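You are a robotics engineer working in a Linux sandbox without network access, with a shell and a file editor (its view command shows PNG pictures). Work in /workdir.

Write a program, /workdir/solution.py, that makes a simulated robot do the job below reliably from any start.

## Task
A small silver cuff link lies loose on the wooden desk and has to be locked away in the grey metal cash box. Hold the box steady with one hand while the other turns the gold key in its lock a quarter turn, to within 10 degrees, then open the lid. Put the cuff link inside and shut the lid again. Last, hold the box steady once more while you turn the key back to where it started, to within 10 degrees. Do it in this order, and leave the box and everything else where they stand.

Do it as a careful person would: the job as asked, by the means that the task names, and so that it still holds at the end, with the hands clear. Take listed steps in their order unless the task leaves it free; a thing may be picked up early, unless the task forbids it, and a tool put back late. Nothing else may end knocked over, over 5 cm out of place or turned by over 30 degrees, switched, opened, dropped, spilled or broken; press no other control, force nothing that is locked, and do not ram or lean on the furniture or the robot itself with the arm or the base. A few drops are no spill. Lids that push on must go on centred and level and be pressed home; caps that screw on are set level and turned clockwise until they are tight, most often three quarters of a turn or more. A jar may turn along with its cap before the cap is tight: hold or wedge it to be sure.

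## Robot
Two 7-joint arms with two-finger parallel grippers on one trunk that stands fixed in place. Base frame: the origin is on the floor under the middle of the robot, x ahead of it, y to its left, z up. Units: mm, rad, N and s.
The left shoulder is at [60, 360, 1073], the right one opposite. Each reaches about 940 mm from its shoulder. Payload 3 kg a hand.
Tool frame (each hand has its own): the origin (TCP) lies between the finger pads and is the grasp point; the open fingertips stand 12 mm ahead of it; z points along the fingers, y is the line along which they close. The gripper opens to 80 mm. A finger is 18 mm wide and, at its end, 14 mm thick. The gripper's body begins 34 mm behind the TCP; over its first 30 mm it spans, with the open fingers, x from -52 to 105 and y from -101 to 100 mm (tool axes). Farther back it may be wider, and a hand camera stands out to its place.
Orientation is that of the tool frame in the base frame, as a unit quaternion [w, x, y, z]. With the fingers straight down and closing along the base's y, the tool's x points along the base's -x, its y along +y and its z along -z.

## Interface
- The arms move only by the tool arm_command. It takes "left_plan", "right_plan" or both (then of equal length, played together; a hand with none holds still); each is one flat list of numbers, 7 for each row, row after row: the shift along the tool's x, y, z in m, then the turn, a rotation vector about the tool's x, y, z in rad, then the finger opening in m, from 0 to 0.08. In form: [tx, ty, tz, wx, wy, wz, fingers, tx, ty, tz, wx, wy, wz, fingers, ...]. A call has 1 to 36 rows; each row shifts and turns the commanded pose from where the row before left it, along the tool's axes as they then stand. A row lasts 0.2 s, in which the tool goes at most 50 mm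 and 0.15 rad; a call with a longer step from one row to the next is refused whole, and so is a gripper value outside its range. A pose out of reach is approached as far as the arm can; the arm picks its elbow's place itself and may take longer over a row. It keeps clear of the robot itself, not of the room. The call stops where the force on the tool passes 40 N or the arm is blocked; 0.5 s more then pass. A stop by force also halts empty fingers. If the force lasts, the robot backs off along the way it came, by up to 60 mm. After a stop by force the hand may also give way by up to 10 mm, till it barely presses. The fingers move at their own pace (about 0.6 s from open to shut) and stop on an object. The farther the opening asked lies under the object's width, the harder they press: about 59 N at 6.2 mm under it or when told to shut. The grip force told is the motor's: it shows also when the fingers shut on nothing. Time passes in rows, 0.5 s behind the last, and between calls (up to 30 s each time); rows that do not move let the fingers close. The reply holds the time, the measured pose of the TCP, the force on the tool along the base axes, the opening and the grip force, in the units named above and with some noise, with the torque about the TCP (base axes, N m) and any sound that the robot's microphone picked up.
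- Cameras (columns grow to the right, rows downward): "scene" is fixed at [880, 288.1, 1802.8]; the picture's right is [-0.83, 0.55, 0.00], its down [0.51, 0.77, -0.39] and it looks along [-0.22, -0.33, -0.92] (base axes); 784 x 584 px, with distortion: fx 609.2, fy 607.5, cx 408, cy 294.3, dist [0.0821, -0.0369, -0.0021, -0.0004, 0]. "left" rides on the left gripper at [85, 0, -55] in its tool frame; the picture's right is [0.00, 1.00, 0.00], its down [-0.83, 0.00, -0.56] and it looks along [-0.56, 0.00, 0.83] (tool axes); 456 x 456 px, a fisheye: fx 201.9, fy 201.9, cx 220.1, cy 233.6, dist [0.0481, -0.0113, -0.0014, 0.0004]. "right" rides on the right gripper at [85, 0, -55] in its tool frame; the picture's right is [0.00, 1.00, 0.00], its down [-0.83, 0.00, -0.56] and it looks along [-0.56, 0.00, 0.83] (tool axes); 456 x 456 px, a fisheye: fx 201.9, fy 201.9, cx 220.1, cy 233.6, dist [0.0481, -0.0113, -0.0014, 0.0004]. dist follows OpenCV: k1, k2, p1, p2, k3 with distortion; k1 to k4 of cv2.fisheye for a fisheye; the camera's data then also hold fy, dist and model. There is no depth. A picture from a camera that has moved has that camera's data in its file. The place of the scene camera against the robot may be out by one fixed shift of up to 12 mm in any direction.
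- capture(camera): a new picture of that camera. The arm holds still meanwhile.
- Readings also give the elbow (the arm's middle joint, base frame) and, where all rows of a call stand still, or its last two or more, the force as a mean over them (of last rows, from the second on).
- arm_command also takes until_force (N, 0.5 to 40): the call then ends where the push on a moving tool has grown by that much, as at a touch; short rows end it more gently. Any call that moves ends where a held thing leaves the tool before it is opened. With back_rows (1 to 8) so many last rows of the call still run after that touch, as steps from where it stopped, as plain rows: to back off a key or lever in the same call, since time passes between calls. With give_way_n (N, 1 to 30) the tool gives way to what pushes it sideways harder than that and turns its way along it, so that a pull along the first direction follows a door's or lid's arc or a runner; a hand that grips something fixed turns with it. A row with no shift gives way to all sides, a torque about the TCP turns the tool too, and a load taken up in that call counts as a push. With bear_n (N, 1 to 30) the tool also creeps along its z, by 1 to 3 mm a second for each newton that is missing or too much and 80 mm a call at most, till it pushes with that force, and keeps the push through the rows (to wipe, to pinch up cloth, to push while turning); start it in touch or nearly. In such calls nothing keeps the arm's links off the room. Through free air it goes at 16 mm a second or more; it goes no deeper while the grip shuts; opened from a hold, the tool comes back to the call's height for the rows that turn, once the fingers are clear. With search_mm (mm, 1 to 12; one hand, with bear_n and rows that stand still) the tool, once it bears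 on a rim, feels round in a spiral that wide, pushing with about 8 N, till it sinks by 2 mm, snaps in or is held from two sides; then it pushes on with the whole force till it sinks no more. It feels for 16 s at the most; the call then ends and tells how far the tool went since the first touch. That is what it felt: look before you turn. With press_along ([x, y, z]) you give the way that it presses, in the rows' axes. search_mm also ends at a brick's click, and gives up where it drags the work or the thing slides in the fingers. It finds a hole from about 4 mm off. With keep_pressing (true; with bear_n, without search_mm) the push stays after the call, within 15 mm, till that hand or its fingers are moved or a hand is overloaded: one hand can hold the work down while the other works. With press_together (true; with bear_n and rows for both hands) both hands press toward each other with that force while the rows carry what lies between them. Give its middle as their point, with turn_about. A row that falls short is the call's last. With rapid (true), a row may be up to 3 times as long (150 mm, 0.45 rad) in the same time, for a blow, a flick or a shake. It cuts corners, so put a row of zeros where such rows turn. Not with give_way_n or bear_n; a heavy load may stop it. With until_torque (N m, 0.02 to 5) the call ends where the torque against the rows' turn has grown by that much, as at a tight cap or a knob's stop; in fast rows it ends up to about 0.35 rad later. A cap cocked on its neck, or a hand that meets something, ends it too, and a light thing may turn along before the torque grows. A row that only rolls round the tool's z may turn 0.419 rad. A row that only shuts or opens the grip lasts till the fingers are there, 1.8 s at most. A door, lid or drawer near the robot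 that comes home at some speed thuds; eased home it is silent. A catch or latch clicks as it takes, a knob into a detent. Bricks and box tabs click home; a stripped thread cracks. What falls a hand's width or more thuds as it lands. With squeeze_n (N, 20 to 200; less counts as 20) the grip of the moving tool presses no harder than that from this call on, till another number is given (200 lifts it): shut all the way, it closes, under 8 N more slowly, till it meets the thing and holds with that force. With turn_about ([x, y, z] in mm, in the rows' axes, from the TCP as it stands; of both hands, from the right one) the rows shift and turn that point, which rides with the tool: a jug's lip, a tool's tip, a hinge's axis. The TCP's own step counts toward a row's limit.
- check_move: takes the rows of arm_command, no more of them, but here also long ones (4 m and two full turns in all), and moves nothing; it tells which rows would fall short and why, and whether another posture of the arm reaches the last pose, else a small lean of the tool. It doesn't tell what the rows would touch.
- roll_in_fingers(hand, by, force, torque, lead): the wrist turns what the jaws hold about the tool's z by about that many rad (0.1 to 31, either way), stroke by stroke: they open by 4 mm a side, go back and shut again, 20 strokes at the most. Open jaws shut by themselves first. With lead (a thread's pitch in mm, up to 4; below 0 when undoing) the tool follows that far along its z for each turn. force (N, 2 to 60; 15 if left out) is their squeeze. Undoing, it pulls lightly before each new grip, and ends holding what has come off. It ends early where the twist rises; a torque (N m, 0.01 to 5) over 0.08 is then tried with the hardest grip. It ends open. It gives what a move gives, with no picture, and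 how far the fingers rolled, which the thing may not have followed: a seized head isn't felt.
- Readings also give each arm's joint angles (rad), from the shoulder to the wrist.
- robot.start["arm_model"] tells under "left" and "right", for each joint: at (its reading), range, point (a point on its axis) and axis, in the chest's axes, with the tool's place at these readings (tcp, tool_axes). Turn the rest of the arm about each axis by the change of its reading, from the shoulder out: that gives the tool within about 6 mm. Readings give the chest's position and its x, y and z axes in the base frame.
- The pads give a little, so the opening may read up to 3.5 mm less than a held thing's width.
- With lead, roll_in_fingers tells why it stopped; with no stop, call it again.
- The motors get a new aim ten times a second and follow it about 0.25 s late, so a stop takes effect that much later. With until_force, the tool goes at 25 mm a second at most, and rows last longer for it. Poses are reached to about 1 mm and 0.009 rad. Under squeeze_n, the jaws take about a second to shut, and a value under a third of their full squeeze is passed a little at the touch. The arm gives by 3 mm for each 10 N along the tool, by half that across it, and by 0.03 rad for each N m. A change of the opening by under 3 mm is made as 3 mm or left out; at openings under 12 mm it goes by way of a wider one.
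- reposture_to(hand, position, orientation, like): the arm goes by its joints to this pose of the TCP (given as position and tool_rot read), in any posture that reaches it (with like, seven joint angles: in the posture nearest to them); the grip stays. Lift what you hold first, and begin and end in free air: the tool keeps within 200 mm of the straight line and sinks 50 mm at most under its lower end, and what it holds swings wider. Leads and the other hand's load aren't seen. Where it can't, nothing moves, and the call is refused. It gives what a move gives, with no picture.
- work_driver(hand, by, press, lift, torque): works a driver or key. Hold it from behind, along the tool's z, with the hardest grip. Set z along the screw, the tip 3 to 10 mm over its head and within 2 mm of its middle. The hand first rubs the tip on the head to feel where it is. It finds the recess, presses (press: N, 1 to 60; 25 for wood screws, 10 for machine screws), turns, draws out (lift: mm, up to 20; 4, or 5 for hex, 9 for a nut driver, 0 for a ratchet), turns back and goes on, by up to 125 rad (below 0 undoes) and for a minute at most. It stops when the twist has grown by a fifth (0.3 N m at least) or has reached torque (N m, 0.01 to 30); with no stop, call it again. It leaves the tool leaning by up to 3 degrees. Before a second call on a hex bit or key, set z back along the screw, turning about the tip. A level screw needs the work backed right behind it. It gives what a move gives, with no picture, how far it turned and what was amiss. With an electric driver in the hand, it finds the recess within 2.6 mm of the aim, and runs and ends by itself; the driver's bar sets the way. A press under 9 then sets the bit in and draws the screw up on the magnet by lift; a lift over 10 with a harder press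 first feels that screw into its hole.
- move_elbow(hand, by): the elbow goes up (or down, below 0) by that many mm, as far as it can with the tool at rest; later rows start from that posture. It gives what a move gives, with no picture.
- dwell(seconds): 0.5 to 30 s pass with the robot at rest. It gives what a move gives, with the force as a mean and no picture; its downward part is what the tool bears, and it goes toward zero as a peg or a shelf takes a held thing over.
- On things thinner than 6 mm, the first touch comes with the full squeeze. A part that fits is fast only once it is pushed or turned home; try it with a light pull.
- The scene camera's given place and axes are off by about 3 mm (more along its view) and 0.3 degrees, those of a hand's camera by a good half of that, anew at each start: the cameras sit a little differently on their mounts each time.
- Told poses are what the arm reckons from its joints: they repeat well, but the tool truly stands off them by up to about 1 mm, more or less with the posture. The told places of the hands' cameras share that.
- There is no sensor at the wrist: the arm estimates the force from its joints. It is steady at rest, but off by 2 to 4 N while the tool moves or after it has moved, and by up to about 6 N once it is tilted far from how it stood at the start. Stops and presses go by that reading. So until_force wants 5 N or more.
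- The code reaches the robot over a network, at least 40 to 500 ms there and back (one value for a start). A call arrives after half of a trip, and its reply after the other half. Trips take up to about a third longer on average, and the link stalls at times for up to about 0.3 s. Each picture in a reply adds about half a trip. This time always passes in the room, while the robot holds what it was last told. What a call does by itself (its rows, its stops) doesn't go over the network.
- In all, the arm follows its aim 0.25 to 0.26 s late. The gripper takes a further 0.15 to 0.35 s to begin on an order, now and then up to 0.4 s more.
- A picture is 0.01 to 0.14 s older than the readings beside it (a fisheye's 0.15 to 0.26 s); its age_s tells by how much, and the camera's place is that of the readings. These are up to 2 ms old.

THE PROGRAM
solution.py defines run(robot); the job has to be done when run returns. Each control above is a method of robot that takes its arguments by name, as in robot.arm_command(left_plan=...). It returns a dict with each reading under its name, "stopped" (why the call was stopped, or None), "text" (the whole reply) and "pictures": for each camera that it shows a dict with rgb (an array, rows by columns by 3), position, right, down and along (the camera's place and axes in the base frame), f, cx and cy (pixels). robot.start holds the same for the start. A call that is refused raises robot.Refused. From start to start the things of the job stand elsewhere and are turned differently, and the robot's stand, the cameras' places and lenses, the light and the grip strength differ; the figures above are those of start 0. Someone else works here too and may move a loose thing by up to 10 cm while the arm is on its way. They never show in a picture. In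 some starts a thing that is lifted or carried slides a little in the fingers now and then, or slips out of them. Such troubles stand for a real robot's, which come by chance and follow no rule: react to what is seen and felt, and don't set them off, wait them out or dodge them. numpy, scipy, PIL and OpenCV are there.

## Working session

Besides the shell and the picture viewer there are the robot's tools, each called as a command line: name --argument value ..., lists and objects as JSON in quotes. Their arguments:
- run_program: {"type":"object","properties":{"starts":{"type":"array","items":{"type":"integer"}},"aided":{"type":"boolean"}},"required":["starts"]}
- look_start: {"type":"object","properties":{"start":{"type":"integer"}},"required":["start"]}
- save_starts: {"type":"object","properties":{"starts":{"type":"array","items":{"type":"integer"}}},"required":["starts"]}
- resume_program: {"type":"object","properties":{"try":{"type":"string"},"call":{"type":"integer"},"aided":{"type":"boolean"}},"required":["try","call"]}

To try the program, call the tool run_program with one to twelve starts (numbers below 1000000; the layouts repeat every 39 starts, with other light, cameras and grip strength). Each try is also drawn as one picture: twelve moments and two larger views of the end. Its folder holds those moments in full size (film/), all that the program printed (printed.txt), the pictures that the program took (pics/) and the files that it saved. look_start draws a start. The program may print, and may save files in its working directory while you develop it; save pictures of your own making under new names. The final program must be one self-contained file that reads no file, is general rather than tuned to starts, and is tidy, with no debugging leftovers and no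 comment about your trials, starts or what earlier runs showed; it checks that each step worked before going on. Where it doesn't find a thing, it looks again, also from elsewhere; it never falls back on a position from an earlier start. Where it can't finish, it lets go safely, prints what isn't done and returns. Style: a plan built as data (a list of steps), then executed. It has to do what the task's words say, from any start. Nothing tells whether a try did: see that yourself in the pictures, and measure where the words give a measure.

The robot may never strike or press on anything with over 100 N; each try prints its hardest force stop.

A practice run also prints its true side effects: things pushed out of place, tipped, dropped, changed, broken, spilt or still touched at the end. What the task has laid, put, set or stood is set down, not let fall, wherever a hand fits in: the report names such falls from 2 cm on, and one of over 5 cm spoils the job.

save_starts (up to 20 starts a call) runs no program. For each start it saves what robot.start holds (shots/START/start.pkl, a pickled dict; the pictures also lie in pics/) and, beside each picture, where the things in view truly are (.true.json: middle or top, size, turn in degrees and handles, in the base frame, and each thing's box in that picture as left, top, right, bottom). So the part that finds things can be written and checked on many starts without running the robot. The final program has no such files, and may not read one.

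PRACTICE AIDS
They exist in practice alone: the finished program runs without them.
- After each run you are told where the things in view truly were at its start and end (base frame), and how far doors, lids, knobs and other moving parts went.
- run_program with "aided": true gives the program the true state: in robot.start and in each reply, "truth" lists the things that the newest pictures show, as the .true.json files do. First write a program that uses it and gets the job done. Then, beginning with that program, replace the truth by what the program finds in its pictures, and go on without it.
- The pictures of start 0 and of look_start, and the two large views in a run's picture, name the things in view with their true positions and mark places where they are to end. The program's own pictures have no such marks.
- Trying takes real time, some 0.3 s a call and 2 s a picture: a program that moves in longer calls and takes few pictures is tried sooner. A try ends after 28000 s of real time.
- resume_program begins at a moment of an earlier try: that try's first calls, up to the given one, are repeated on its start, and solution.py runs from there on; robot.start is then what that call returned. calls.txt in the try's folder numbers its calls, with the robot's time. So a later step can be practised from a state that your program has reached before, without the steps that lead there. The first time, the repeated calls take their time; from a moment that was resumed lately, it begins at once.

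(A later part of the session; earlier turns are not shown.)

```bash
cd /workdir; ls; wc -l src/*; cat build.py; cat src/a_geom.py src/b_robot.py
```

```text
aid.py
base.py
build.py
cam.py
dev.py
emb.py
embed.py
log.py
m1.py
m2.py
m3.py
m4.py
p_fric.py
p_key.py
p_r.py
p_see.py
p_x.py
pics
proto.py
runs
shots
solution.py
src
src_bak1
start0
t_box.py
t_cal.py
t_feat.py
t_h.py
t_key.py
t_keyv.py
t_kv2.py
t_lid.py
t_link.py
t_p.py
t_st.py
t_tmp.py
t_x.py
tbl.py
trueroom.py
v
v_key.py
v_l2.py
v_link.py
v_rect.py
v_show.py
v_tip.py
   89 src/a_geom.py
  165 src/b_robot.py
  169 src/c_box.py
   74 src/d_hands.py
  293 src/e_plan.py
  121 src/f_eyes.py
   77 src/g_room.py
  143 src/h_find.py
  423 src/i_job.py
 1554 total
import glob,sys
parts=sys.argv[2] if len(sys.argv)>2 else None
s=''.join(open(f).read() for f in sorted(glob.glob('/workdir/src/*.py')) if parts is None or f.split('/')[-1][0] in parts)
if len(sys.argv)>1 and sys.argv[1]!='-':
    for f in sys.argv[1].split(','): s+='\n\n'+open(f).read()
open('/workdir/solution.py','w').write(s); print(len(s.split('\n')),'lines')
import collections
import functools
import itertools

import cv2
import numpy as np
from scipy import ndimage, optimize
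from scipy.sparse import csgraph
from scipy.spatial.transform import Rotation

HANDS = ("left", "right")
OTHER = dict(zip(HANDS, HANDS[::-1]))
EX, EY, EZ = np.eye(3)


# ---------------------------------------------------------------- geometry

def unit(v):
    v = np.asarray(v, float)
    return v / np.linalg.norm(v, axis=-1, keepdims=True)


def turn(axis, degrees):
    """Rotation matrix about an axis."""
    return Rotation.from_rotvec(unit(axis) * np.radians(degrees)).as_matrix()


def pose(position=(0, 0, 0), axes=np.eye(3)):
    """A 4 x 4 pose."""
    out = np.eye(4)
    out[:3, :3], out[:3, 3] = axes, position
    return out


def pointing(z, x):
    """Axes with the given z, and with x as near to the given one as may be."""
    z = unit(z)
    x = unit(x - z * np.dot(x, z))
    return np.column_stack([x, np.cross(z, x), z])


def shifted(frame, by):
    return pose(frame[:3, 3] + by, frame[:3, :3])


def carry(frame, points):
    """Points of a frame, told in its parent's axes."""
    return np.asarray(points, float) @ frame[:3, :3].T + frame[:3, 3]


def inverse(frame):
    return pose(-frame[:3, :3].T @ frame[:3, 3], frame[:3, :3].T)


def between(a, b, step, radians):
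    """Poses from a (left out) to b, at most a step and an angle apart."""
    shift = b[:3, 3] - a[:3, 3]
    spin = Rotation.from_matrix(a[:3, :3].T @ b[:3, :3]).as_rotvec()
    n = max(1, int(np.ceil(max(np.linalg.norm(shift) / step, np.linalg.norm(spin) / radians))))
    return [pose(a[:3, 3] + shift * k, a[:3, :3] @ Rotation.from_rotvec(spin * k).as_matrix())
            for k in np.arange(1, n + 1) / n]


def along(poses, step, radians):
    """The same for a whole path."""
    return [p for a, b in zip(poses, poses[1:]) for p in between(a, b, step, radians)]


def block(frame, low, high, rounding=0.0):
    """A solid: a cuboid with rounded edges, between two corners given in a frame."""
    low, high = np.asarray(low, float), np.asarray(high, float)
    return carry(frame, (low + high) / 2), frame[:3, :3], (high - low) / 2 - rounding, rounding


def ball(centre, radius):
    return np.asarray(centre, float), np.eye(3), np.zeros(3), radius


def distance(points, solids):
    """Signed distance from each point to the nearest solid."""
    points = np.asarray(points, np.float32)
    flat = points.reshape(-1, 3).T
    best = np.full(flat.shape[1], 1e4, np.float32)
    for centre, axes, half, rounding in solids:
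        d = np.abs(np.float32(axes.T) @ flat - np.float32(axes.T @ centre)[:, None]) - np.float32(half)[:, None]
        inside = np.minimum(d.max(0), 0)
        np.maximum(d, 0, out=d)
        np.minimum(best, np.sqrt((d * d).sum(0)) + inside - np.float32(rounding), out=best)
    return best.reshape(points.shape[:-1])


# ---------------------------------------------------------------- the robot's body

FINGER_TIP = 12.0       # the fingers end this far ahead of the TCP
FINGER_THICK = 14.0
FINGER_WIDE = 18.0
WIDE_OPEN = 80.0
LENS = np.array([85.0, 0.0, -55.0])
LENS_AXES = np.array([[0, 1, 0], [-0.827, 0, -0.562], [-0.562, 0, 0.827]]).T


def outline(corners, step):
    """Points along a closed polygon."""
    corners = np.asarray(corners, float)
    return np.vstack([np.linspace(a, b, int(np.linalg.norm(b - a) / step) + 1, endpoint=False)
                      for a, b in zip(corners, np.roll(corners, -1, 0))])


def ring(x0, x1, y0, y1, z, step):
    return outline([(x0, y0, z), (x1, y0, z), (x1, y1, z), (x0, y1, z)], step)


PALM = np.vstack([
    ring(-17, 17, -94, 94, -34, 14), ring(-20, 20, -101, 101, -44, 20), ring(-26, 26, -102, 102, -62, 30),
    ring(-32, 32, -104, 104, -85, 30), ring(-28, 28, -104, 104, -118, 45),
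    ring(-52, -27, -17, 17, -43, 14), ring(-52, -27, -17, 17, -78, 26),
    outline([(92, -18, -45), (106, -18, -57), (106, 18, -57), (92, 18, -45)], 14),
    ring(72, 94, -18, 18, -76, 25), [(73, -18, -56), (73, 18, -56), (55, 0, -74)]])
FINGER = np.vstack([ring(-9, 9, 0, 14, 12, 5), ring(-9, 9, 0, 14, 4, 10), ring(-9, 9, 0, 14, -4, 10),
                    ring(-10, 10, 12, 20, -13, 11), ring(-11, 11, 10, 26, -22, 12)])


def finger_points(opening):
    one = FINGER + EY * opening / 2
    return np.vstack([one, one * [1, -1, 1]])


def hand_points(opening):
    return np.vstack([finger_points(opening), PALM])


WRIST, WRIST_RADIUS = np.array([(0, 0, -140), (0, 0, -185), (0, 0, -225), (0, 0, -255)], float), 52
HULL = np.vstack([finger_points(0)[::3], finger_points(WIDE_OPEN)[::3], PALM[::2]])


def hand_solids(tool, opening):
    wide = opening / 2 + 26
    return [block(tool, (-11, -wide, -34), (11, wide, 12)), block(tool, (-32, -104, -118), (32, 104, -34), 8),
            block(tool, (-52, -18, -90), (106, 18, -43))]


class Arm:
    """Kinematics of one arm, for many postures at once."""

    STRAIGHT = 0.62     # the elbow is kept bent by at least this much
    EASY = np.array([0.3, 0.5, 0.0, 1.5, 0.0, 0.9, -0.8])
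    STIFF = np.array([0.5, 0.3, 1.0, 0.0, 0.6, 0.3, 0.05])
    RADII = np.array([80, 78, 68, 62, 58, 56, 58, 58, 52, 52, 52, 50, 30])

    def __init__(self, start, hand):
        model = start["arm_model"][hand]
        chest = pose(start["chest position"], np.array(start["chest axes"], float).T)
        self.at = np.array(model["at"], float)
        self.axes = unit(np.array(model["axis"], float) @ chest[:3, :3].T)
        self.points = carry(chest, model["point"])
        self.tool = chest @ pose(model["tcp"], np.array(model["tool_axes"], float).T)
        self.low, self.high = np.array(model["range"], float).T
        self.low[3] = self.STRAIGHT
        self.shoulder = self.points[0]
        elbow, wrist = self.points[3], self.points[4]
        forearm = unit(self.axes[4] * np.sign(self.axes[4] @ (wrist - elbow)))
        side = -1 if hand == "left" else 1
        cheek = side * self.axes[5]
        # balls that cover the arm: (the joint that carries the ball, its centre)
        self.balls = [(2, (self.points[2] + self.shoulder) / 2), (3, elbow), (3, wrist - 330 * forearm),
                      (4, wrist - 240 * forearm), (4, wrist - 160 * forearm + 45 * cheek),
                      (4, wrist - 80 * forearm + 75 * cheek), (4, wrist + 75 * cheek), (5, wrist)]
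        self.balls += [(6, centre) for centre in carry(self.tool, WRIST)]
        self.balls += [(6, carry(self.tool, (-48, -48 * side, -130)))]

    def chain(self, q):
        """Each joint's motion from the model's posture: rotations and shifts, summed from the shoulder out."""
        spin, shift, out = np.eye(3), np.zeros(3), []
        for i, angle in enumerate((q - self.at).T):
            k = np.cross(np.eye(3), self.axes[i])
            r = np.eye(3) + np.sin(angle)[:, None, None] * k + (1 - np.cos(angle))[:, None, None] * (k @ k)
            shift = shift + (spin @ (self.points[i] - r @ self.points[i])[..., None])[..., 0]
            spin = spin @ r
            out.append((spin, shift))
        return out

    def forward(self, q):
        """Tool positions, tool axes and Jacobians (m and rad)."""
        chain = self.chain(q)
        spin, shift = chain[-1]
        tcp = spin @ self.tool[:3, 3] + shift
        axes = np.stack([s @ a for (s, _), a in zip(chain, self.axes)], 1)
        points = np.stack([s @ p + t for (s, t), p in zip(chain, self.points)], 1)
        jacobian = np.concatenate([np.cross(axes, (tcp[:, None] - points) / 1000), axes], 2)
        return tcp, spin @ self.tool[:3, :3], jacobian.transpose(0, 2, 1)

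    def tool_at(self, q):
        tcp, axes, _ = self.forward(q[None])
        return pose(tcp[0], axes[0])

    def centres(self, q):
        chain = self.chain(q)
        return np.stack([chain[j][0] @ p + chain[j][1] for j, p in self.balls], 1)

    def solids(self, q, tool, opening):
        return [ball(c, r) for c, r in zip(self.centres(np.array([q]))[0], self.RADII)] + hand_solids(tool, opening)

    def descend(self, goals, q, rounds, ease):
        """Damped least squares toward the goals; returns the postures and whether each got there."""
        low, high = self.low + 0.06, self.high - 0.06
        weight = np.array([1, 1, 1, 0.3, 0.3, 0.3])
        for i in range(rounds + 1):
            tcp, axes, jacobian = self.forward(q)
            spin = Rotation.from_matrix(goals[:, :3, :3] @ axes.transpose(0, 2, 1)).as_rotvec()
            error = np.hstack([(goals[:, :3, 3] - tcp) / 1000, spin]) * weight
            if i == rounds:
                return q, np.linalg.norm(error, axis=1) < 1e-3
            jacobian = jacobian * weight[:, None]
            push = (jacobian.transpose(0, 2, 1) @ error[..., None])[..., 0]
            free = ~(((q <= low) & (push < 0)) | ((q >= high) & (push > 0)))
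            jacobian = jacobian * free[:, None, :]
            pull = self.STIFF * (self.EASY - q) + 3 * (np.clip(q, low + 0.4, high - 0.4) - q)
            pull = pull * free * (ease if i < rounds - 6 else 0)
            error = error - (jacobian @ pull[..., None])[..., 0]
            gram = jacobian @ jacobian.transpose(0, 2, 1) + 1e-4 * np.eye(6)
            step = pull + (jacobian.transpose(0, 2, 1) @ np.linalg.solve(gram, error[..., None]))[..., 0]
            q = np.clip(q + step / np.maximum(1, np.abs(step).max(1, keepdims=True) / 0.4), low, high)

    def strain(self, q):
        """How awkward postures are: far from the easy one, near a joint's end, or with elbow or wrist straight."""
        room = np.minimum(q - self.low, self.high - q)
        room[..., 5] = np.minimum(room[..., 5], np.abs(q[..., 5]))
        return 0.1 * (self.STIFF * (q - self.EASY) ** 2).sum(-1) + 10 * (np.maximum(0.4 - room, 0) ** 2).sum(-1)

    def in_reach(self, goals):
        """A quick test that rules out poses whose wrist would be too far from the shoulder."""
        centre = carry(inverse(self.tool), self.points[4])
        offset = self.shoulder - goals[..., :3, 3] - goals[..., :3, 2] * centre[2]
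        axial = (offset * goals[..., :3, 2]).sum(-1)
        radial = np.sqrt(np.maximum((offset ** 2).sum(-1) - axial ** 2, 0)) - np.hypot(*centre[:2])
        longest = np.linalg.norm(np.diff(self.points[[0, 3, 4]], axis=0), axis=1).sum()
        return np.hypot(axial, radial) < longest - 2

    def solve(self, goals):
        """The easiest posture for each goal, and whether there is one."""
        seeds = np.tile(self.EASY, (3, 1))
        seeds[:, 6] += [-2.0, 0.0, 2.0]
        q, ok = self.descend(np.repeat(goals, 3, 0), np.tile(seeds, (len(goals), 1)), 30, 0.2)
        pick = np.where(ok, self.strain(q), np.inf).reshape(-1, 3).argmin(1) + 3 * np.arange(len(goals))
        return q[pick], ok[pick]

    def follow(self, paths, q):
        """Postures along paths (path, pose) when each begins in posture q, and whether the whole path is reached."""
        out, good = [], np.ones(len(paths), bool)
        for k in range(paths.shape[1]):
            q, ok = self.descend(paths[:, k], q, 10, 0.1)
            out.append(q)
            good &= ok
        return np.stack(out, 1), good
```

```bash
cd /workdir; cat src/c_box.py src/d_hands.py
```

```text
# ---------------------------------------------------------------- the cash box
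# Box frame: the origin is on the desk under the box's middle, x points out of the front, z up.

FRONT, SIDE, RIM, TOP = 81.0, 125.0, 53.0, 83.5
HINGE = np.array([-88.0, 0.0, 54.0])
TAB_LOW, TAB_HIGH = np.array([FRONT, -35.0, 56.0]), np.array([90.0, 35.0, 65.0])
BAR_HALF, BAR_LONG, BAR_TOP = 4.0, 54.0, 92.0
KEY = np.array([98.0, 0.0, 33.0])       # the middle of the key's round bow
BOW, BOW_THICK = 11.0, 2.7
LID_LEANS, LID_STOP = 92.0, 105.0        # from the first angle on, the lid leans back by its own weight
WALL = 4.5
HALF_TURN = pose(axes=turn(EZ, 180))


def lid_frame(angle):
    """The lid in the box frame."""
    axes = turn(-EY, angle)
    return pose(HINGE - axes @ HINGE, axes)


def key_way(angle):
    """The direction from the key's axis, by the angle from upright in the unlocking sense."""
    angle = np.radians(angle)
    return np.stack([0 * angle, np.sin(angle), np.cos(angle)], -1)


def body_solids(box):
    return [block(box, (-FRONT, -SIDE, -10), (FRONT, SIDE, RIM), 3), block(box, (FRONT, -10, 23), (85, 10, 43))]


def lid_solids(box, angle):
    lid = box @ lid_frame(angle)
    return [block(lid, (-FRONT, -SIDE, RIM + 1), (FRONT, SIDE, TOP), 5), block(lid, TAB_LOW, TAB_HIGH),
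            block(lid, (-BAR_HALF, -BAR_LONG, TOP - 5), (BAR_HALF, BAR_LONG, BAR_TOP), 3)]


def box_solids(box, angle=0.0):
    return body_solids(box) + lid_solids(box, angle) + [ball(carry(box, KEY), BOW)]


def desk_solid(box):
    return block(box, (-2000, -2000, -500), (2000, 2000, 0))


# There is no room above the desk to roll a hand through a quarter turn, so the key is turned in strokes:
# a pinch that rolls as far as it can, or a flat side of one finger pressed on the rim of the bow.
# A stroke has tool poses in the box frame, the key's angle after it, and for a press the way that it pushes.

Stroke = collections.namedtuple("Stroke", "kinds path cost end rolls push")

PINCH_OPEN = 34.0
FINGER_FACES = [(np.array(normal) * [1, side, 1], np.array(middle) * [1, side, 1]) for side in (-1, 1)
                for normal, middle in [(EZ, (0, 47, 12)), (EY, (0, 54, 6)), (-EY, (0, 40, 6))]]


def pinch_tool(roll, lean, flip, back=0.0):
    """The tool with its pads at the key's bow: rolled about the key's axis and leaning away from the box."""
    axes = turn(-EX, roll) @ turn(EY, lean) @ pointing(-EZ, flip * EX)
    return pose(KEY + 3 * EX - (4 + back) * axes[:, 2], axes)


def pinch_strokes(angle, goal):
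    """Pinches that bring the key on. The jaws hold the bow by its rim, or they turn it flat between them."""
    sense, rolls, found = np.sign(goal - angle), range(-40, 41, 5), []
    for lean, flip in itertools.product(range(10, 61, 5), (-1, 1)):
        at = {roll: (pinch_tool(roll, lean, flip), pinch_tool(roll, lean, flip, 45)) for roll in rolls}
        for first, last in itertools.product(rolls, rolls):
            span, skew = sense * (last - first), (sense * (angle - first) - 85) % 180 + 85
            end = angle + sense * (span + (180 - skew) * (skew >= 135))
            slips = skew < 112 and skew - span < 78
            if span < 0 or skew > 186 or slips or sense * (end - angle) < 8 or (span and sense * (end - goal) > 10):
                continue
            cost = max(115 - skew, 0) / 7 + 0.5 if skew < 135 else (180 - skew) / 120
            found.append(Stroke(["rim" if skew < 135 else "flat"], [*at[first][::-1], *at[last]], cost, end,
                                (first, last, lean, flip), None))
    return found


def rim_point(angle, push):
    """The point of the bow that a flat face meets first."""
    normal = key_way(angle + 90)
    return KEY - BOW * unit(push - normal * (push @ normal)) - BOW_THICK / 2 * normal * np.sign(push @ normal)


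def press_strokes(angle, goal):
    """Presses that bring the key on: the bow turns until it lies nearly flat on the finger."""
    sense, found = np.sign(goal - angle), []
    for ahead, side, tilt in itertools.product((20, 25, 30, 35, 42, 50), (90, 270), (-6, 0, 4, 8, 13)):
        push = key_way(angle + sense * ahead + side) * np.cos(np.radians(tilt)) - EX * np.sin(np.radians(tilt))
        begin = rim_point(angle, push) + (4.5 - abs(tilt) / 6) * unit(EX - push * push[0])
        depth = (KEY - begin) @ push + 1
        lever = abs(np.cross(rim_point(angle, push) - KEY, push)[0])
        cost = 1 + ((10 - lever) / 1.8) ** 2 + 1.5 * np.hypot(*push[:2]) ** 2 + 5 * max(push[2], 0)
        for face, spin in itertools.product(range(len(FINGER_FACES)), range(0, 360, 10)):
            normal, middle = FINGER_FACES[face]
            axes = turn(push, spin) @ pointing(push, EX) @ pointing(normal, EX).T
            if axes[2, 2] < -0.1:
                tool = pose(begin - axes @ middle, axes)
                near = shifted(tool, -5 * push)
                away = shifted(near, -45 * axes[:, 2])
                kinds = [(face % 3, side), *(limit for limit in (25, 35) if ahead > limit)]
                found.append(Stroke(kinds, [away, near, shifted(tool, depth * push), away], cost,
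                                    angle + sense * (ahead - 9 - abs(tilt) / 12), None, push))
    return found


# The lid is swung by its handle, with the hand turning along, or by the two ends of its tab, which can pivot
# between the pads. A swing has a tool pose for each of the lid's angles, and the width of what is held.

Swing = collections.namedtuple("Swing", "path cost angles width")

HANDLE_OPEN = 36.0


def handle_swings(widest):
    angles, found = np.linspace(0, min(widest, LID_LEANS), 8), []
    for y, tilt, flip in itertools.product((-32, 0, 32), range(-50, 51, 10), (-1, 1)):
        axes = turn(EX, tilt) @ pointing(-EZ, flip * EY)
        grip = pose((0, y - 8 * axes[1, 2], TOP + 1 - (finger_points(0) @ axes[2]).min()), axes)
        path = [lid_frame(angle) @ grip for angle in angles]
        found.append(Swing([path[0] @ pose(-45 * EZ), *path, path[-1] @ pose(-50 * (widest == LID_STOP) * EZ)],
                           (tilt / 45) ** 2, angles, 2 * BAR_HALF))
    return found


def tab_swings(widest):
    """The pivot lies near that corner of the pads which would else run into the lid's front."""
    angles, found = np.linspace(0, min(widest, LID_STOP - 1), 10), []
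    for first, last, flip in itertools.product(range(5, 66, 10), range(-85, 46, 10), (-1, 1)):
        turns = np.array([turn(-EY, pitch) @ pointing(-EX, flip * EZ) for pitch in np.linspace(first, last, len(angles))])
        pivots = np.array([(x, 0, FINGER_TIP - 3.5) for x in range(-6, 7)])
        reaches = [-((FINGER - pivot) @ turns[:, 0].T).min() for pivot in pivots]
        pivot, reach = pivots[np.argmin(reaches)], min(reaches)
        if reach < 7:
            middle = np.array([FRONT + 0.5 + max(reach, 4.5), 0, (TAB_LOW[2] + TAB_HIGH[2]) / 2])
            path = [lid_frame(angle) @ pose(middle - axes @ pivot, axes) for angle, axes in zip(angles, turns)]
            away = shifted(path[-1], 40 * (widest == LID_STOP) * lid_frame(widest)[:3, 0])
            cost = 0.7 + max(reach - 4.5, 0) + ((first - last) / 70) ** 2
            found.append(Swing([path[0] @ pose(-45 * EZ), *path, away], cost, angles, TAB_HIGH[1] - TAB_LOW[1]))
    return found


# ---------------------------------------------------------------- the cuff link

LINK_GRIP = 20.0        # the TCP's height over the surface on which the link stands
LINK_OPEN, LINK_FREE = 46.0, 30.0


def downward_axes(headings, tilts):
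    """Tool axes that point down: all headings, upright and tilted to every side."""
    leans = [np.eye(3)] + [turn(turn(EZ, side) @ EX, tilt) for tilt in tilts for side in range(0, 360, 45)]
    return np.array([lean @ turn(EZ, heading) @ pointing(-EZ, EX) for lean in leans for heading in headings])


@functools.cache
def link_places():
    """Paths in the box frame that set the link down inside, and their costs."""
    points, paths, costs = hand_points(LINK_FREE), [], []
    spots = np.array([(x, y, WALL + LINK_GRIP) for x in (-40, -20, 0, 25, 48) for y in (-92, -65, -30, 0, 30, 65, 92)])
    for axes in downward_axes(range(0, 360, 15), (12, 24, 34)):
        cloud = points @ axes.T + spots[:, None]
        inside = (np.abs(cloud[..., :2]) < [FRONT - 9, SIDE - 9]).all(2)
        for spot, lift in zip(spots, (np.where(inside, WALL + 2, RIM + 3) - cloud[..., 2]).max(1).clip(0)):
            if lift < 10:
                paths.append([pose(spot + 70 * EZ, axes), pose(spot + lift * EZ, axes)])
                costs.append(lift / 4 + 6 * (1 + axes[2, 2]) + (spot[0] / 70) ** 2 + (spot[1] / 130) ** 2)
    return np.array(paths), np.array(costs)


# ---------------------------------------------------------------- moving

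class Trouble(Exception):
    """A step that did not work."""


class Hands:
    """The robot's commands and its latest readings, in poses of the base frame."""

    def __init__(self, robot):
        self.robot, self.now = robot, robot.start
        self.arms = {hand: Arm(robot.start, hand) for hand in HANDS}
        self.asked = {hand: min(self.width(hand), WIDE_OPEN) for hand in HANDS}

    def tool(self, hand):
        w, *xyz = self.now[hand + "_tool_rot"]
        return pose(self.now[hand + "_position"], Rotation.from_quat([*xyz, w]).as_matrix())

    def joints(self, hand):
        return np.array(self.now[hand + "_joint angles"], float)

    def force(self, hand):
        return np.array(self.now[hand + "_contact_force"], float)

    def width(self, hand):
        return float(self.now[hand + "_grip_width"])

    def solids(self, hand):
        return self.arms[hand].solids(self.joints(hand), self.tool(hand), self.width(hand))

    def send(self, hand, steps, **options):
        """Runs steps (shift and turn in the tool's axes) and tells why they were stopped, if they were."""
        rows = [[*(step[:3] / 1000), *step[3:], self.asked[hand] / 1000] for step in np.asarray(steps, float)]
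        for first in range(0, len(rows), 36):
            plan = [float(value) for row in rows[first:first + 36] for value in row]
            self.now = self.robot.arm_command(**{hand + "_plan": plan}, **options)
            if self.now["stopped"]:
                return self.now["stopped"]
        return None

    def move(self, hand, poses, step=10.0, radians=0.08, **options):
        """Follows poses in straight rows."""
        path = [self.tool(hand)]
        path += along(path + list(poses), step, radians)
        moves = [inverse(a) @ b for a, b in zip(path, path[1:])]
        return self.send(hand, [[*m[:3, 3], *Rotation.from_matrix(m[:3, :3]).as_rotvec()] for m in moves], **options)

    def nudge(self, hand, shift, step=10.0, **options):
        return self.move(hand, [shifted(self.tool(hand), shift)], step, **options)

    def rest(self, hand, rows=2, **options):
        return self.send(hand, np.zeros((rows, 6)), **options)

    def grip(self, hand, opening, squeeze=200):
        self.asked[hand] = float(opening)
        self.rest(hand, 3, squeeze_n=squeeze)
        return self.width(hand)

    def bear(self, hand, force, zero, rounds=12):
        """Makes the hand push with a force; zero is the reading in free air. The arm is a soft spring."""
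        for _ in range(rounds):
            missing = force - (zero - self.force(hand))
            if np.linalg.norm(missing) < 2.5:
                return True
            self.nudge(hand, 0.38 * missing / max(1, np.linalg.norm(missing) / 12), 2.5)
        return False

    def reposture(self, hand, tool, posture):
        x, y, z, w = Rotation.from_matrix(tool[:3, :3]).as_quat()
        self.now = self.robot.reposture_to(hand=hand, position=tool[:3, 3].tolist(), like=posture.tolist(),
                                           orientation=[float(w), float(x), float(y), float(z)])
        return self.now["stopped"]
```

```bash
cd /workdir; cat src/e_plan.py
```

```text
# ---------------------------------------------------------------- choosing how to stand

Way = collections.namedtuple("Way", "cost hand path postures opening detail")


def penalty(gap, want):
    """A cost that grows as a gap falls short of the wanted one."""
    return (np.maximum(want - gap, 0) / want) ** 2


def hand_gap(paths, opening, solids, points=None):
    """The least gap between the hand and some solids, for each path of tool poses."""
    points = hand_points(opening) if points is None else points
    cloud = points @ paths[..., :3, :3].swapaxes(-1, -2) + paths[..., None, :3, 3]
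    gaps = solids(cloud) if callable(solids) else distance(cloud, solids)
    return gaps.reshape(len(paths), -1).min(1)


class Planner:
    """Finds postures that reach, and that keep clear of the box, the desk, the room and the other arm."""

    def __init__(self, arms, room):
        self.arms, self.room = arms, room

    def ways(self, hand, paths, opening, costs, details, solids, most=250):
        """Those paths that an arm can follow, the best first."""
        arm = self.arms[hand]
        keep = np.flatnonzero(arm.in_reach(paths).all(1))
        if len(keep):
            gap = hand_gap(paths[keep], opening, self.room)
            costs = np.array(costs, float)
            costs[keep] += 3 * penalty(gap, 30)
            keep = keep[gap > 4]
            keep = keep[np.argsort(costs[keep])][:most]
        if not len(keep):
            return []
        first, ok = arm.solve(paths[keep, 0])
        postures, good = arm.follow(paths[keep], first)
        centres = arm.centres(postures.reshape(-1, 7))
        to_room = (self.room(centres) - arm.RADII).reshape(len(keep), -1).min(1)
        to_box = (distance(centres, solids) - arm.RADII).reshape(len(keep), -1).min(1)
        costs = costs[keep] + arm.strain(postures).max(1) + 3 * penalty(to_room, 35) + 2 * penalty(to_box, 20)
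        good &= ok & (to_room > 4) & (to_box > 4)
        return [Way(costs[i], hand, paths[keep[i]], postures[i], opening, details[keep[i]])
                for i in np.argsort(costs) if good[i]]

    def occupied(self, way, poses):
        return [s for k in poses for s in self.arms[way.hand].solids(way.postures[k], way.path[k], way.opening)]

    def beside(self, way, poses, hand, paths, opening, costs, solids):
        """The cheapest way for a hand that keeps clear of the other hand, at some poses of that one's way."""
        keep = np.flatnonzero(self.arms[hand].in_reach(paths).all(1))
        if not len(keep):
            return None
        busy = self.occupied(way, poses)
        gaps = np.minimum(hand_gap(paths[keep], opening, busy, hand_points(opening)[::2]),
                          hand_gap(paths[keep], opening, busy, WRIST) - WRIST_RADIUS)
        keep, gaps = keep[gaps > 10], gaps[gaps > 10]
        found = self.ways(hand, paths[keep], opening, costs[keep] + 3 * penalty(gaps, 28), keep, solids + busy, 60)
        return found[0] if found else None

    @staticmethod
    def best_pair(ways, partner, tries=14):
        """The way that is cheapest together with its partner. Ways very like one that was tried are passed over."""
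        best, tried = (np.inf, None, None), []
        for way in sorted(ways, key=lambda way: way.cost):
            if len(tried) >= tries * (1 if best[1] else 3):
                break
            if any(np.abs(way.postures[[0, -1]] - postures).max() < 0.16 for postures in tried):
                continue
            tried.append(way.postures[[0, -1]])
            other = partner(way) if way.cost + 1 < best[0] else None
            if other and way.cost + other.cost < best[0]:
                best = (way.cost + other.cost, way, other)
        return best

    @staticmethod
    @functools.cache
    def holds():
        """Paths in the box frame that press both open fingertips on the lid, and their costs.

        The push at the key tends to swing the box round the holding fingers, the less so the nearer they are to it.
        """
        turns = [turn(EZ, heading) @ turn(EY, tilt) @ pointing(-EZ, EX)
                 for heading in range(0, 360, 15) for tilt in (-45, -30, -15, 0, 15)]
        tips = finger_points(WIDE_OPEN)
        touches = np.array([pose((x, y, TOP - (tips @ axes[2]).min()), axes)
                            for axes in turns for x in (-25, 0, 25) for y in range(-80, 81, 20)])
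        here = np.eye(4)
        feet = np.einsum("nij,kj->nki", touches[:, :3], [(0, 47, 12, 1), (0, -47, 12, 1)])
        clear = (np.abs(feet[..., :2]) < [FRONT - 16, SIDE - 20]).all((1, 2))
        clear &= hand_gap(touches[:, None], WIDE_OPEN, box_solids(here), PALM) > 8
        clear &= hand_gap(touches[:, None], WIDE_OPEN, lid_solids(here, 0)[2:], tips) > 6
        touches = touches[clear]
        costs = (60 - touches[:, 0, 3]) / 35 + np.abs(touches[:, 1, 3]) / 400 + 1 + touches[:, 2, 2]
        return np.stack([touches @ pose(-60 * EZ), touches], 1), costs

    def key_ways(self, hand, box, strokes, opening, goal, sense, failed):
        """Ways to make one of the strokes: the more progress the better, and rather not of a kind that has failed."""
        if not strokes:
            return []
        paths = np.array([s.path for s in strokes])
        keep = np.flatnonzero(self.arms[hand].in_reach(box @ paths).all(1))
        if not len(keep):
            return []
        here = np.eye(4)
        gaps = hand_gap(paths[keep, 1:3], opening, body_solids(here) + lid_solids(here, 0) + [desk_solid(here)])
        keep, gaps = keep[gaps > 2.5], gaps[gaps > 2.5]
        left = np.array([sense * (goal - strokes[i].end) + 4 for i in keep])
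        costs = np.array([strokes[i].cost + 2 * sum(map(failed.count, strokes[i].kinds)) for i in keep])
        costs += 4 * penalty(gaps, 7) + np.where(left > 0, 1 + left / 9, 0)
        return self.ways(hand, box @ paths[keep], opening, costs, [strokes[i] for i in keep],
                         box_solids(box) + [desk_solid(box)])

    def key(self, box, angle, goal, keep=None, failed=()):
        """The way for the next stroke at the key, and the way for the hand that steadies the box meanwhile."""
        sense, pairs = np.sign(goal - angle), []
        kinds = [(pinch_strokes(angle, goal), PINCH_OPEN), (press_strokes(angle, goal), WIDE_OPEN)]
        holds, costs = self.holds()
        for hand, other in (HANDS, HANDS[::-1]):
            ways = [way for kind in kinds for way in self.key_ways(hand, box, *kind, goal, sense, failed)]
            same = keep is not None and keep.hand == other and np.arange(len(holds)) == keep.detail
            pairs.append(self.best_pair(ways, lambda way: self.beside(
                way, range(4), other, box @ holds, WIDE_OPEN, costs - 0.7 * same, box_solids(box))))
        return min(pairs, key=lambda pair: pair[0])[1:]

    def lid_ways(self, hand, box, widest):
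        """Ways to swing the lid open so far."""
        here, found = np.eye(4), []
        for swings, opening in ((handle_swings(widest), HANDLE_OPEN), (tab_swings(widest), WIDE_OPEN)):
            paths = np.array([s.path for s in swings])
            gaps = np.min([hand_gap(paths[:, k + 1, None], opening, box_solids(here, angle) + [desk_solid(here)], PALM)
                           for k, angle in enumerate(swings[0].angles)], 0)
            keep = np.flatnonzero(gaps > 4)
            costs = np.array([s.cost for s in swings]) + 3 * penalty(gaps, 12)
            found += self.ways(hand, box @ paths[keep], opening, costs[keep], [swings[i] for i in keep],
                               box_solids(box) + [desk_solid(box)])
        return sorted(found, key=lambda way: way.cost)

    def lid_and_link(self, box, spots):
        """A way to open the lid, its angle then, a way to set the link down inside, and the spot to take it from.

        The lid is laid back on its stop if an arm can do that; else one hand holds it up for the other.
        """
        paths, costs = link_places()
        best = (np.inf, None, None, None, None)
        for angle, dislike in ((LID_STOP, 0), (67, 2), (56, 5)):
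            if best[0] < dislike + 5:
                break
            solids = box_solids(box, angle)
            gaps = hand_gap(box @ paths, LINK_FREE, lid_solids(box, angle), HULL)
            free, price = box @ paths[gaps > 6], (costs + 3 * penalty(gaps, 25))[gaps > 6]
            swings = {hand: self.lid_ways(hand, box, angle) for hand in HANDS}
            for carrier in HANDS:
                if angle == LID_STOP:
                    places = self.ways(carrier, free, LINK_FREE, price, price, solids)
                    cost, swing, place = self.best_pair(sum(swings.values(), []) if places else [], lambda _: places[0])
                else:
                    cost, swing, place = self.best_pair(swings[OTHER[carrier]], lambda way: self.beside(
                        way, [-1], carrier, free, LINK_FREE, price, solids), 60)
                for spot in spots:
                    if cost + dislike + 1.5 < best[0]:
                        busy = self.occupied(swing, [-1]) if angle < LID_STOP else []
                        haul = self.carry_link(place, spot, box, solids + busy)
                        if haul and cost + dislike + haul.cost / 2 < best[0]:
                            best = (cost + dislike + haul.cost / 2, swing, angle, place, spot)
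        return best[1:]

    def desk_place(self, hand, spot, solids):
        """A way to set the link down on the desk."""
        paths = np.array([[pose(spot + (LINK_GRIP + up) * EZ, axes) for up in (30, 0)]
                          for axes in downward_axes(range(0, 360, 30), (18,))])
        costs = 20 * (1 + paths[:, 0, 2, 2]) + 9 * penalty(hand_gap(paths, LINK_OPEN, solids), 30)
        found = self.ways(hand, paths, LINK_FREE, costs, costs, solids)
        return found[0] if found else None

    def carry_link(self, place, spot, box, solids):
        """A way to take the link from a spot and bring it to its place: short, low, and straight if the lid allows."""
        above, share = place.path[0], np.linspace(0, 1, 15)
        first, last = spot + (LINK_GRIP + 14) * EZ, above[:3, 3]
        corners = [carry(box, turn(EZ, heading) @ EX * far) for heading in range(0, 360, 20) for far in (230, 300)]
        tracks, lengths = [], []
        for corner, rise, top in itertools.product([(first + last) / 2, *corners], (0, 0.25, 0.5, 0.7), (0, 80, 170)):
            ends = np.array([first, corner, last])[:, :2]
            run = np.cumsum([0, *np.linalg.norm(np.diff(ends, axis=0), axis=1)])
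            height = np.interp(share, (rise, rise + 0.2, 0.92, 1), (first[2], last[2] + top, last[2] + top, last[2]))
            tracks.append(np.column_stack([np.interp(share * run[2], run, line) for line in ends.T] + [height]))
            lengths.append((4 * run[2] - 3 * np.linalg.norm(ends[2] - ends[0])) / 300 + (height - first[2]).mean() / 40)
        tracks = np.array(tracks)
        clear = distance(tracks[:, 2:], solids).min(1) > 28
        lengths += 5 * (1 - self.room.margin(tracks) / 40).clip(0, 2).mean(1)
        tracks, lengths = tracks[clear], lengths[clear]
        grips = np.array([[pose(spot + LINK_GRIP * EZ - back * axes[:, 2], axes) for back in (55, 0)]
                          for axes in downward_axes(range(0, 360, 30), (18, 36))])
        gaps = hand_gap(grips, LINK_OPEN, solids)
        free = (gaps > 5) & (hand_gap(grips, LINK_OPEN, [desk_solid(box)]) > 2.5)
        spins = Rotation.from_matrix(grips[:, 1, :3, :3].swapaxes(1, 2) @ above[:3, :3]).as_rotvec()
        costs = np.linalg.norm(spins, axis=1) + 20 * (1 + grips[:, 1, 2, 2]) + 3 * penalty(gaps, 15)
        picks = self.ways(place.hand, grips[free], LINK_OPEN, costs[free], spins[free], solids)[:30]
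        options = sorted(itertools.product(picks, (0, 0.3), range(len(tracks))),
                         key=lambda option: option[0].cost + option[1] + lengths[option[2]])
        cloud = np.vstack([HULL, [(0, 0, LINK_GRIP)]])
        for begin in range(0, min(len(options), 12000), 600):
            paths, costs = [], []
            for pick, wait, k in options[begin:begin + 600]:
                spin = pick.detail * np.interp(share, (wait, 0.8), (0, 1))[:, None]
                turns = pick.path[1, :3, :3] @ Rotation.from_rotvec(spin).as_matrix()
                paths.append([*pick.path, *map(pose, tracks[k], turns), place.path[1]])
                costs.append(pick.cost + lengths[k])
            paths = np.array(paths)
            gaps = hand_gap(paths[:, 3:-2], LINK_OPEN, solids, cloud)
            costs = np.array(costs) + 3 * penalty(gaps, 20)
            found = self.ways(place.hand, paths[gaps > 8], LINK_OPEN, costs[gaps > 8], gaps[gaps > 8], solids, 60)
            if found:
                return found[0]
        return None

    def look(self, hand, target, toward, far, solids, within):
        """A way to put a hand's camera at about that distance from a target, on the side that is given."""
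        sides = np.array([turn(EZ, heading) @ turn(EY, -height) @ EX
                          for height in (25, 40, 55, 70, 85) for heading in range(0, 360, 20 if height < 80 else 90)])
        off = np.degrees(np.arccos(np.clip(sides @ unit(toward), -1, 1)))
        paths, costs = [], []
        for side, miss in zip(sides[off < within], off[off < within]):
            hidden = distance(target + np.arange(30, far, 8)[:, None] * side, solids).min() < 6
            for spin, scale, aim in itertools.product(range(0, 360, 30), (1, 1.3), (0, 25)):
                axes = turn(side, spin) @ pointing(-side, EZ + EX) @ turn(EX, -aim) @ LENS_AXES.T
                paths.append([pose(target + scale * far * side - axes @ LENS, axes)])
                costs.append((2 * miss / within) ** 2 + 3 * (scale - 1) + aim / 50 + 5 * hidden)
        paths = np.array(paths)
        gaps = hand_gap(paths, WIDE_OPEN, solids, HULL)
        keep = gaps > 18
        found = self.ways(hand, paths[keep], WIDE_OPEN, (costs + 3 * penalty(gaps, 50))[keep], gaps[keep], solids, 100)
        return found[0] if found else None

    def gaps(self, hand, postures, solids):
        """The least gap between an arm and everything else, in each posture."""
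        arm = self.arms[hand]
        tcp, axes, _ = arm.forward(postures)
        cloud = np.concatenate([HULL @ axes.swapaxes(1, 2) + tcp[:, None], arm.centres(postures)], 1)
        radii = np.concatenate([np.zeros(len(HULL)), arm.RADII])
        return (np.minimum(distance(cloud, solids), self.room(cloud)) - radii).min(1)

    def stopovers(self, hand, ends, random):
        """Postures from which to come at the ends of a route: backed off, raised, drawn in, and with the hand turned."""
        arm, found = self.arms[hand], []
        for q, other in (ends, ends[::-1]):
            tool, outward = arm.tool_at(q), EY * np.sign(arm.shoulder[1])
            ways = np.array([-tool[:3, 2], EZ, unit((arm.shoulder - tool[:3, 3]) * [1, 1, 0]), outward])
            mixed = random.uniform(-0.4, 1, (36, 4)) @ ways * random.uniform(30, 240, (36, 1))
            goals = np.array([shifted(tool, by) for by in np.vstack([60 * ways, 150 * ways, mixed])])
            near, ok = arm.descend(goals, np.tile(q, (len(goals), 1)), 15, 0.05)
            turned = near[ok] + random.uniform(0, 1, (ok.sum(), 3)) @ np.diag(other - q)[4:]
            found += [*near[ok], *turned.clip(arm.low + 0.1, arm.high - 0.1)]
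        return np.array(found).reshape(-1, 7)

    def route(self, hand, start, goal, solids):
        """Postures that lead through free air from one posture to another, or None."""
        ends, random = np.array([start, goal]), np.random.default_rng(0)
        nodes = ends
        for wanted in (18, 14, 10, 6):
            least = min(wanted, self.gaps(hand, ends, solids).min() - 2)
            nodes = np.vstack([nodes, self.stopovers(hand, ends, random)])
            gaps = self.gaps(hand, nodes, solids)
            found = self.thread(hand, nodes[gaps > least], penalty(gaps[gaps > least], 60), solids, least)
            if found:
                return found
        return None

    def thread(self, hand, nodes, crowded, solids, least):
        """The best chain of postures from the first to the second; legs are checked only when they are wanted."""
        lengths = np.abs((nodes[:, None] - nodes) * [1, 1, 1, 1, 0.6, 0.6, 0.3]).max(2)
        costs, checked = 0.3 + lengths + lengths ** 2 / 4 + np.add.outer(crowded, crowded), set()
        for _ in range(400):
            _, before = csgraph.dijkstra(costs, indices=1, return_predecessors=True)
            if before[0] < 0:
                break
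            order = [0]
            while order[-1] != 1:
                order.append(before[order[-1]])
            legs = [(i, j) for i, j in zip(order, order[1:]) if (i, j) not in checked]
            if not legs:
                return list(nodes[order])
            for i, j in legs:
                gaps = self.gaps(hand, np.linspace(nodes[i], nodes[j], int(lengths[i, j] / 0.03) + 3), solids)
                costs[i, j] = costs[j, i] = costs[i, j] + penalty(gaps, 40).sum() / 8 if gaps.min() > least else np.inf
                checked |= {(i, j), (j, i)}
                if gaps.min() <= least:
                    costs[[i, j]] += 0.05
                    costs[:, [i, j]] += 0.05
        return None
```

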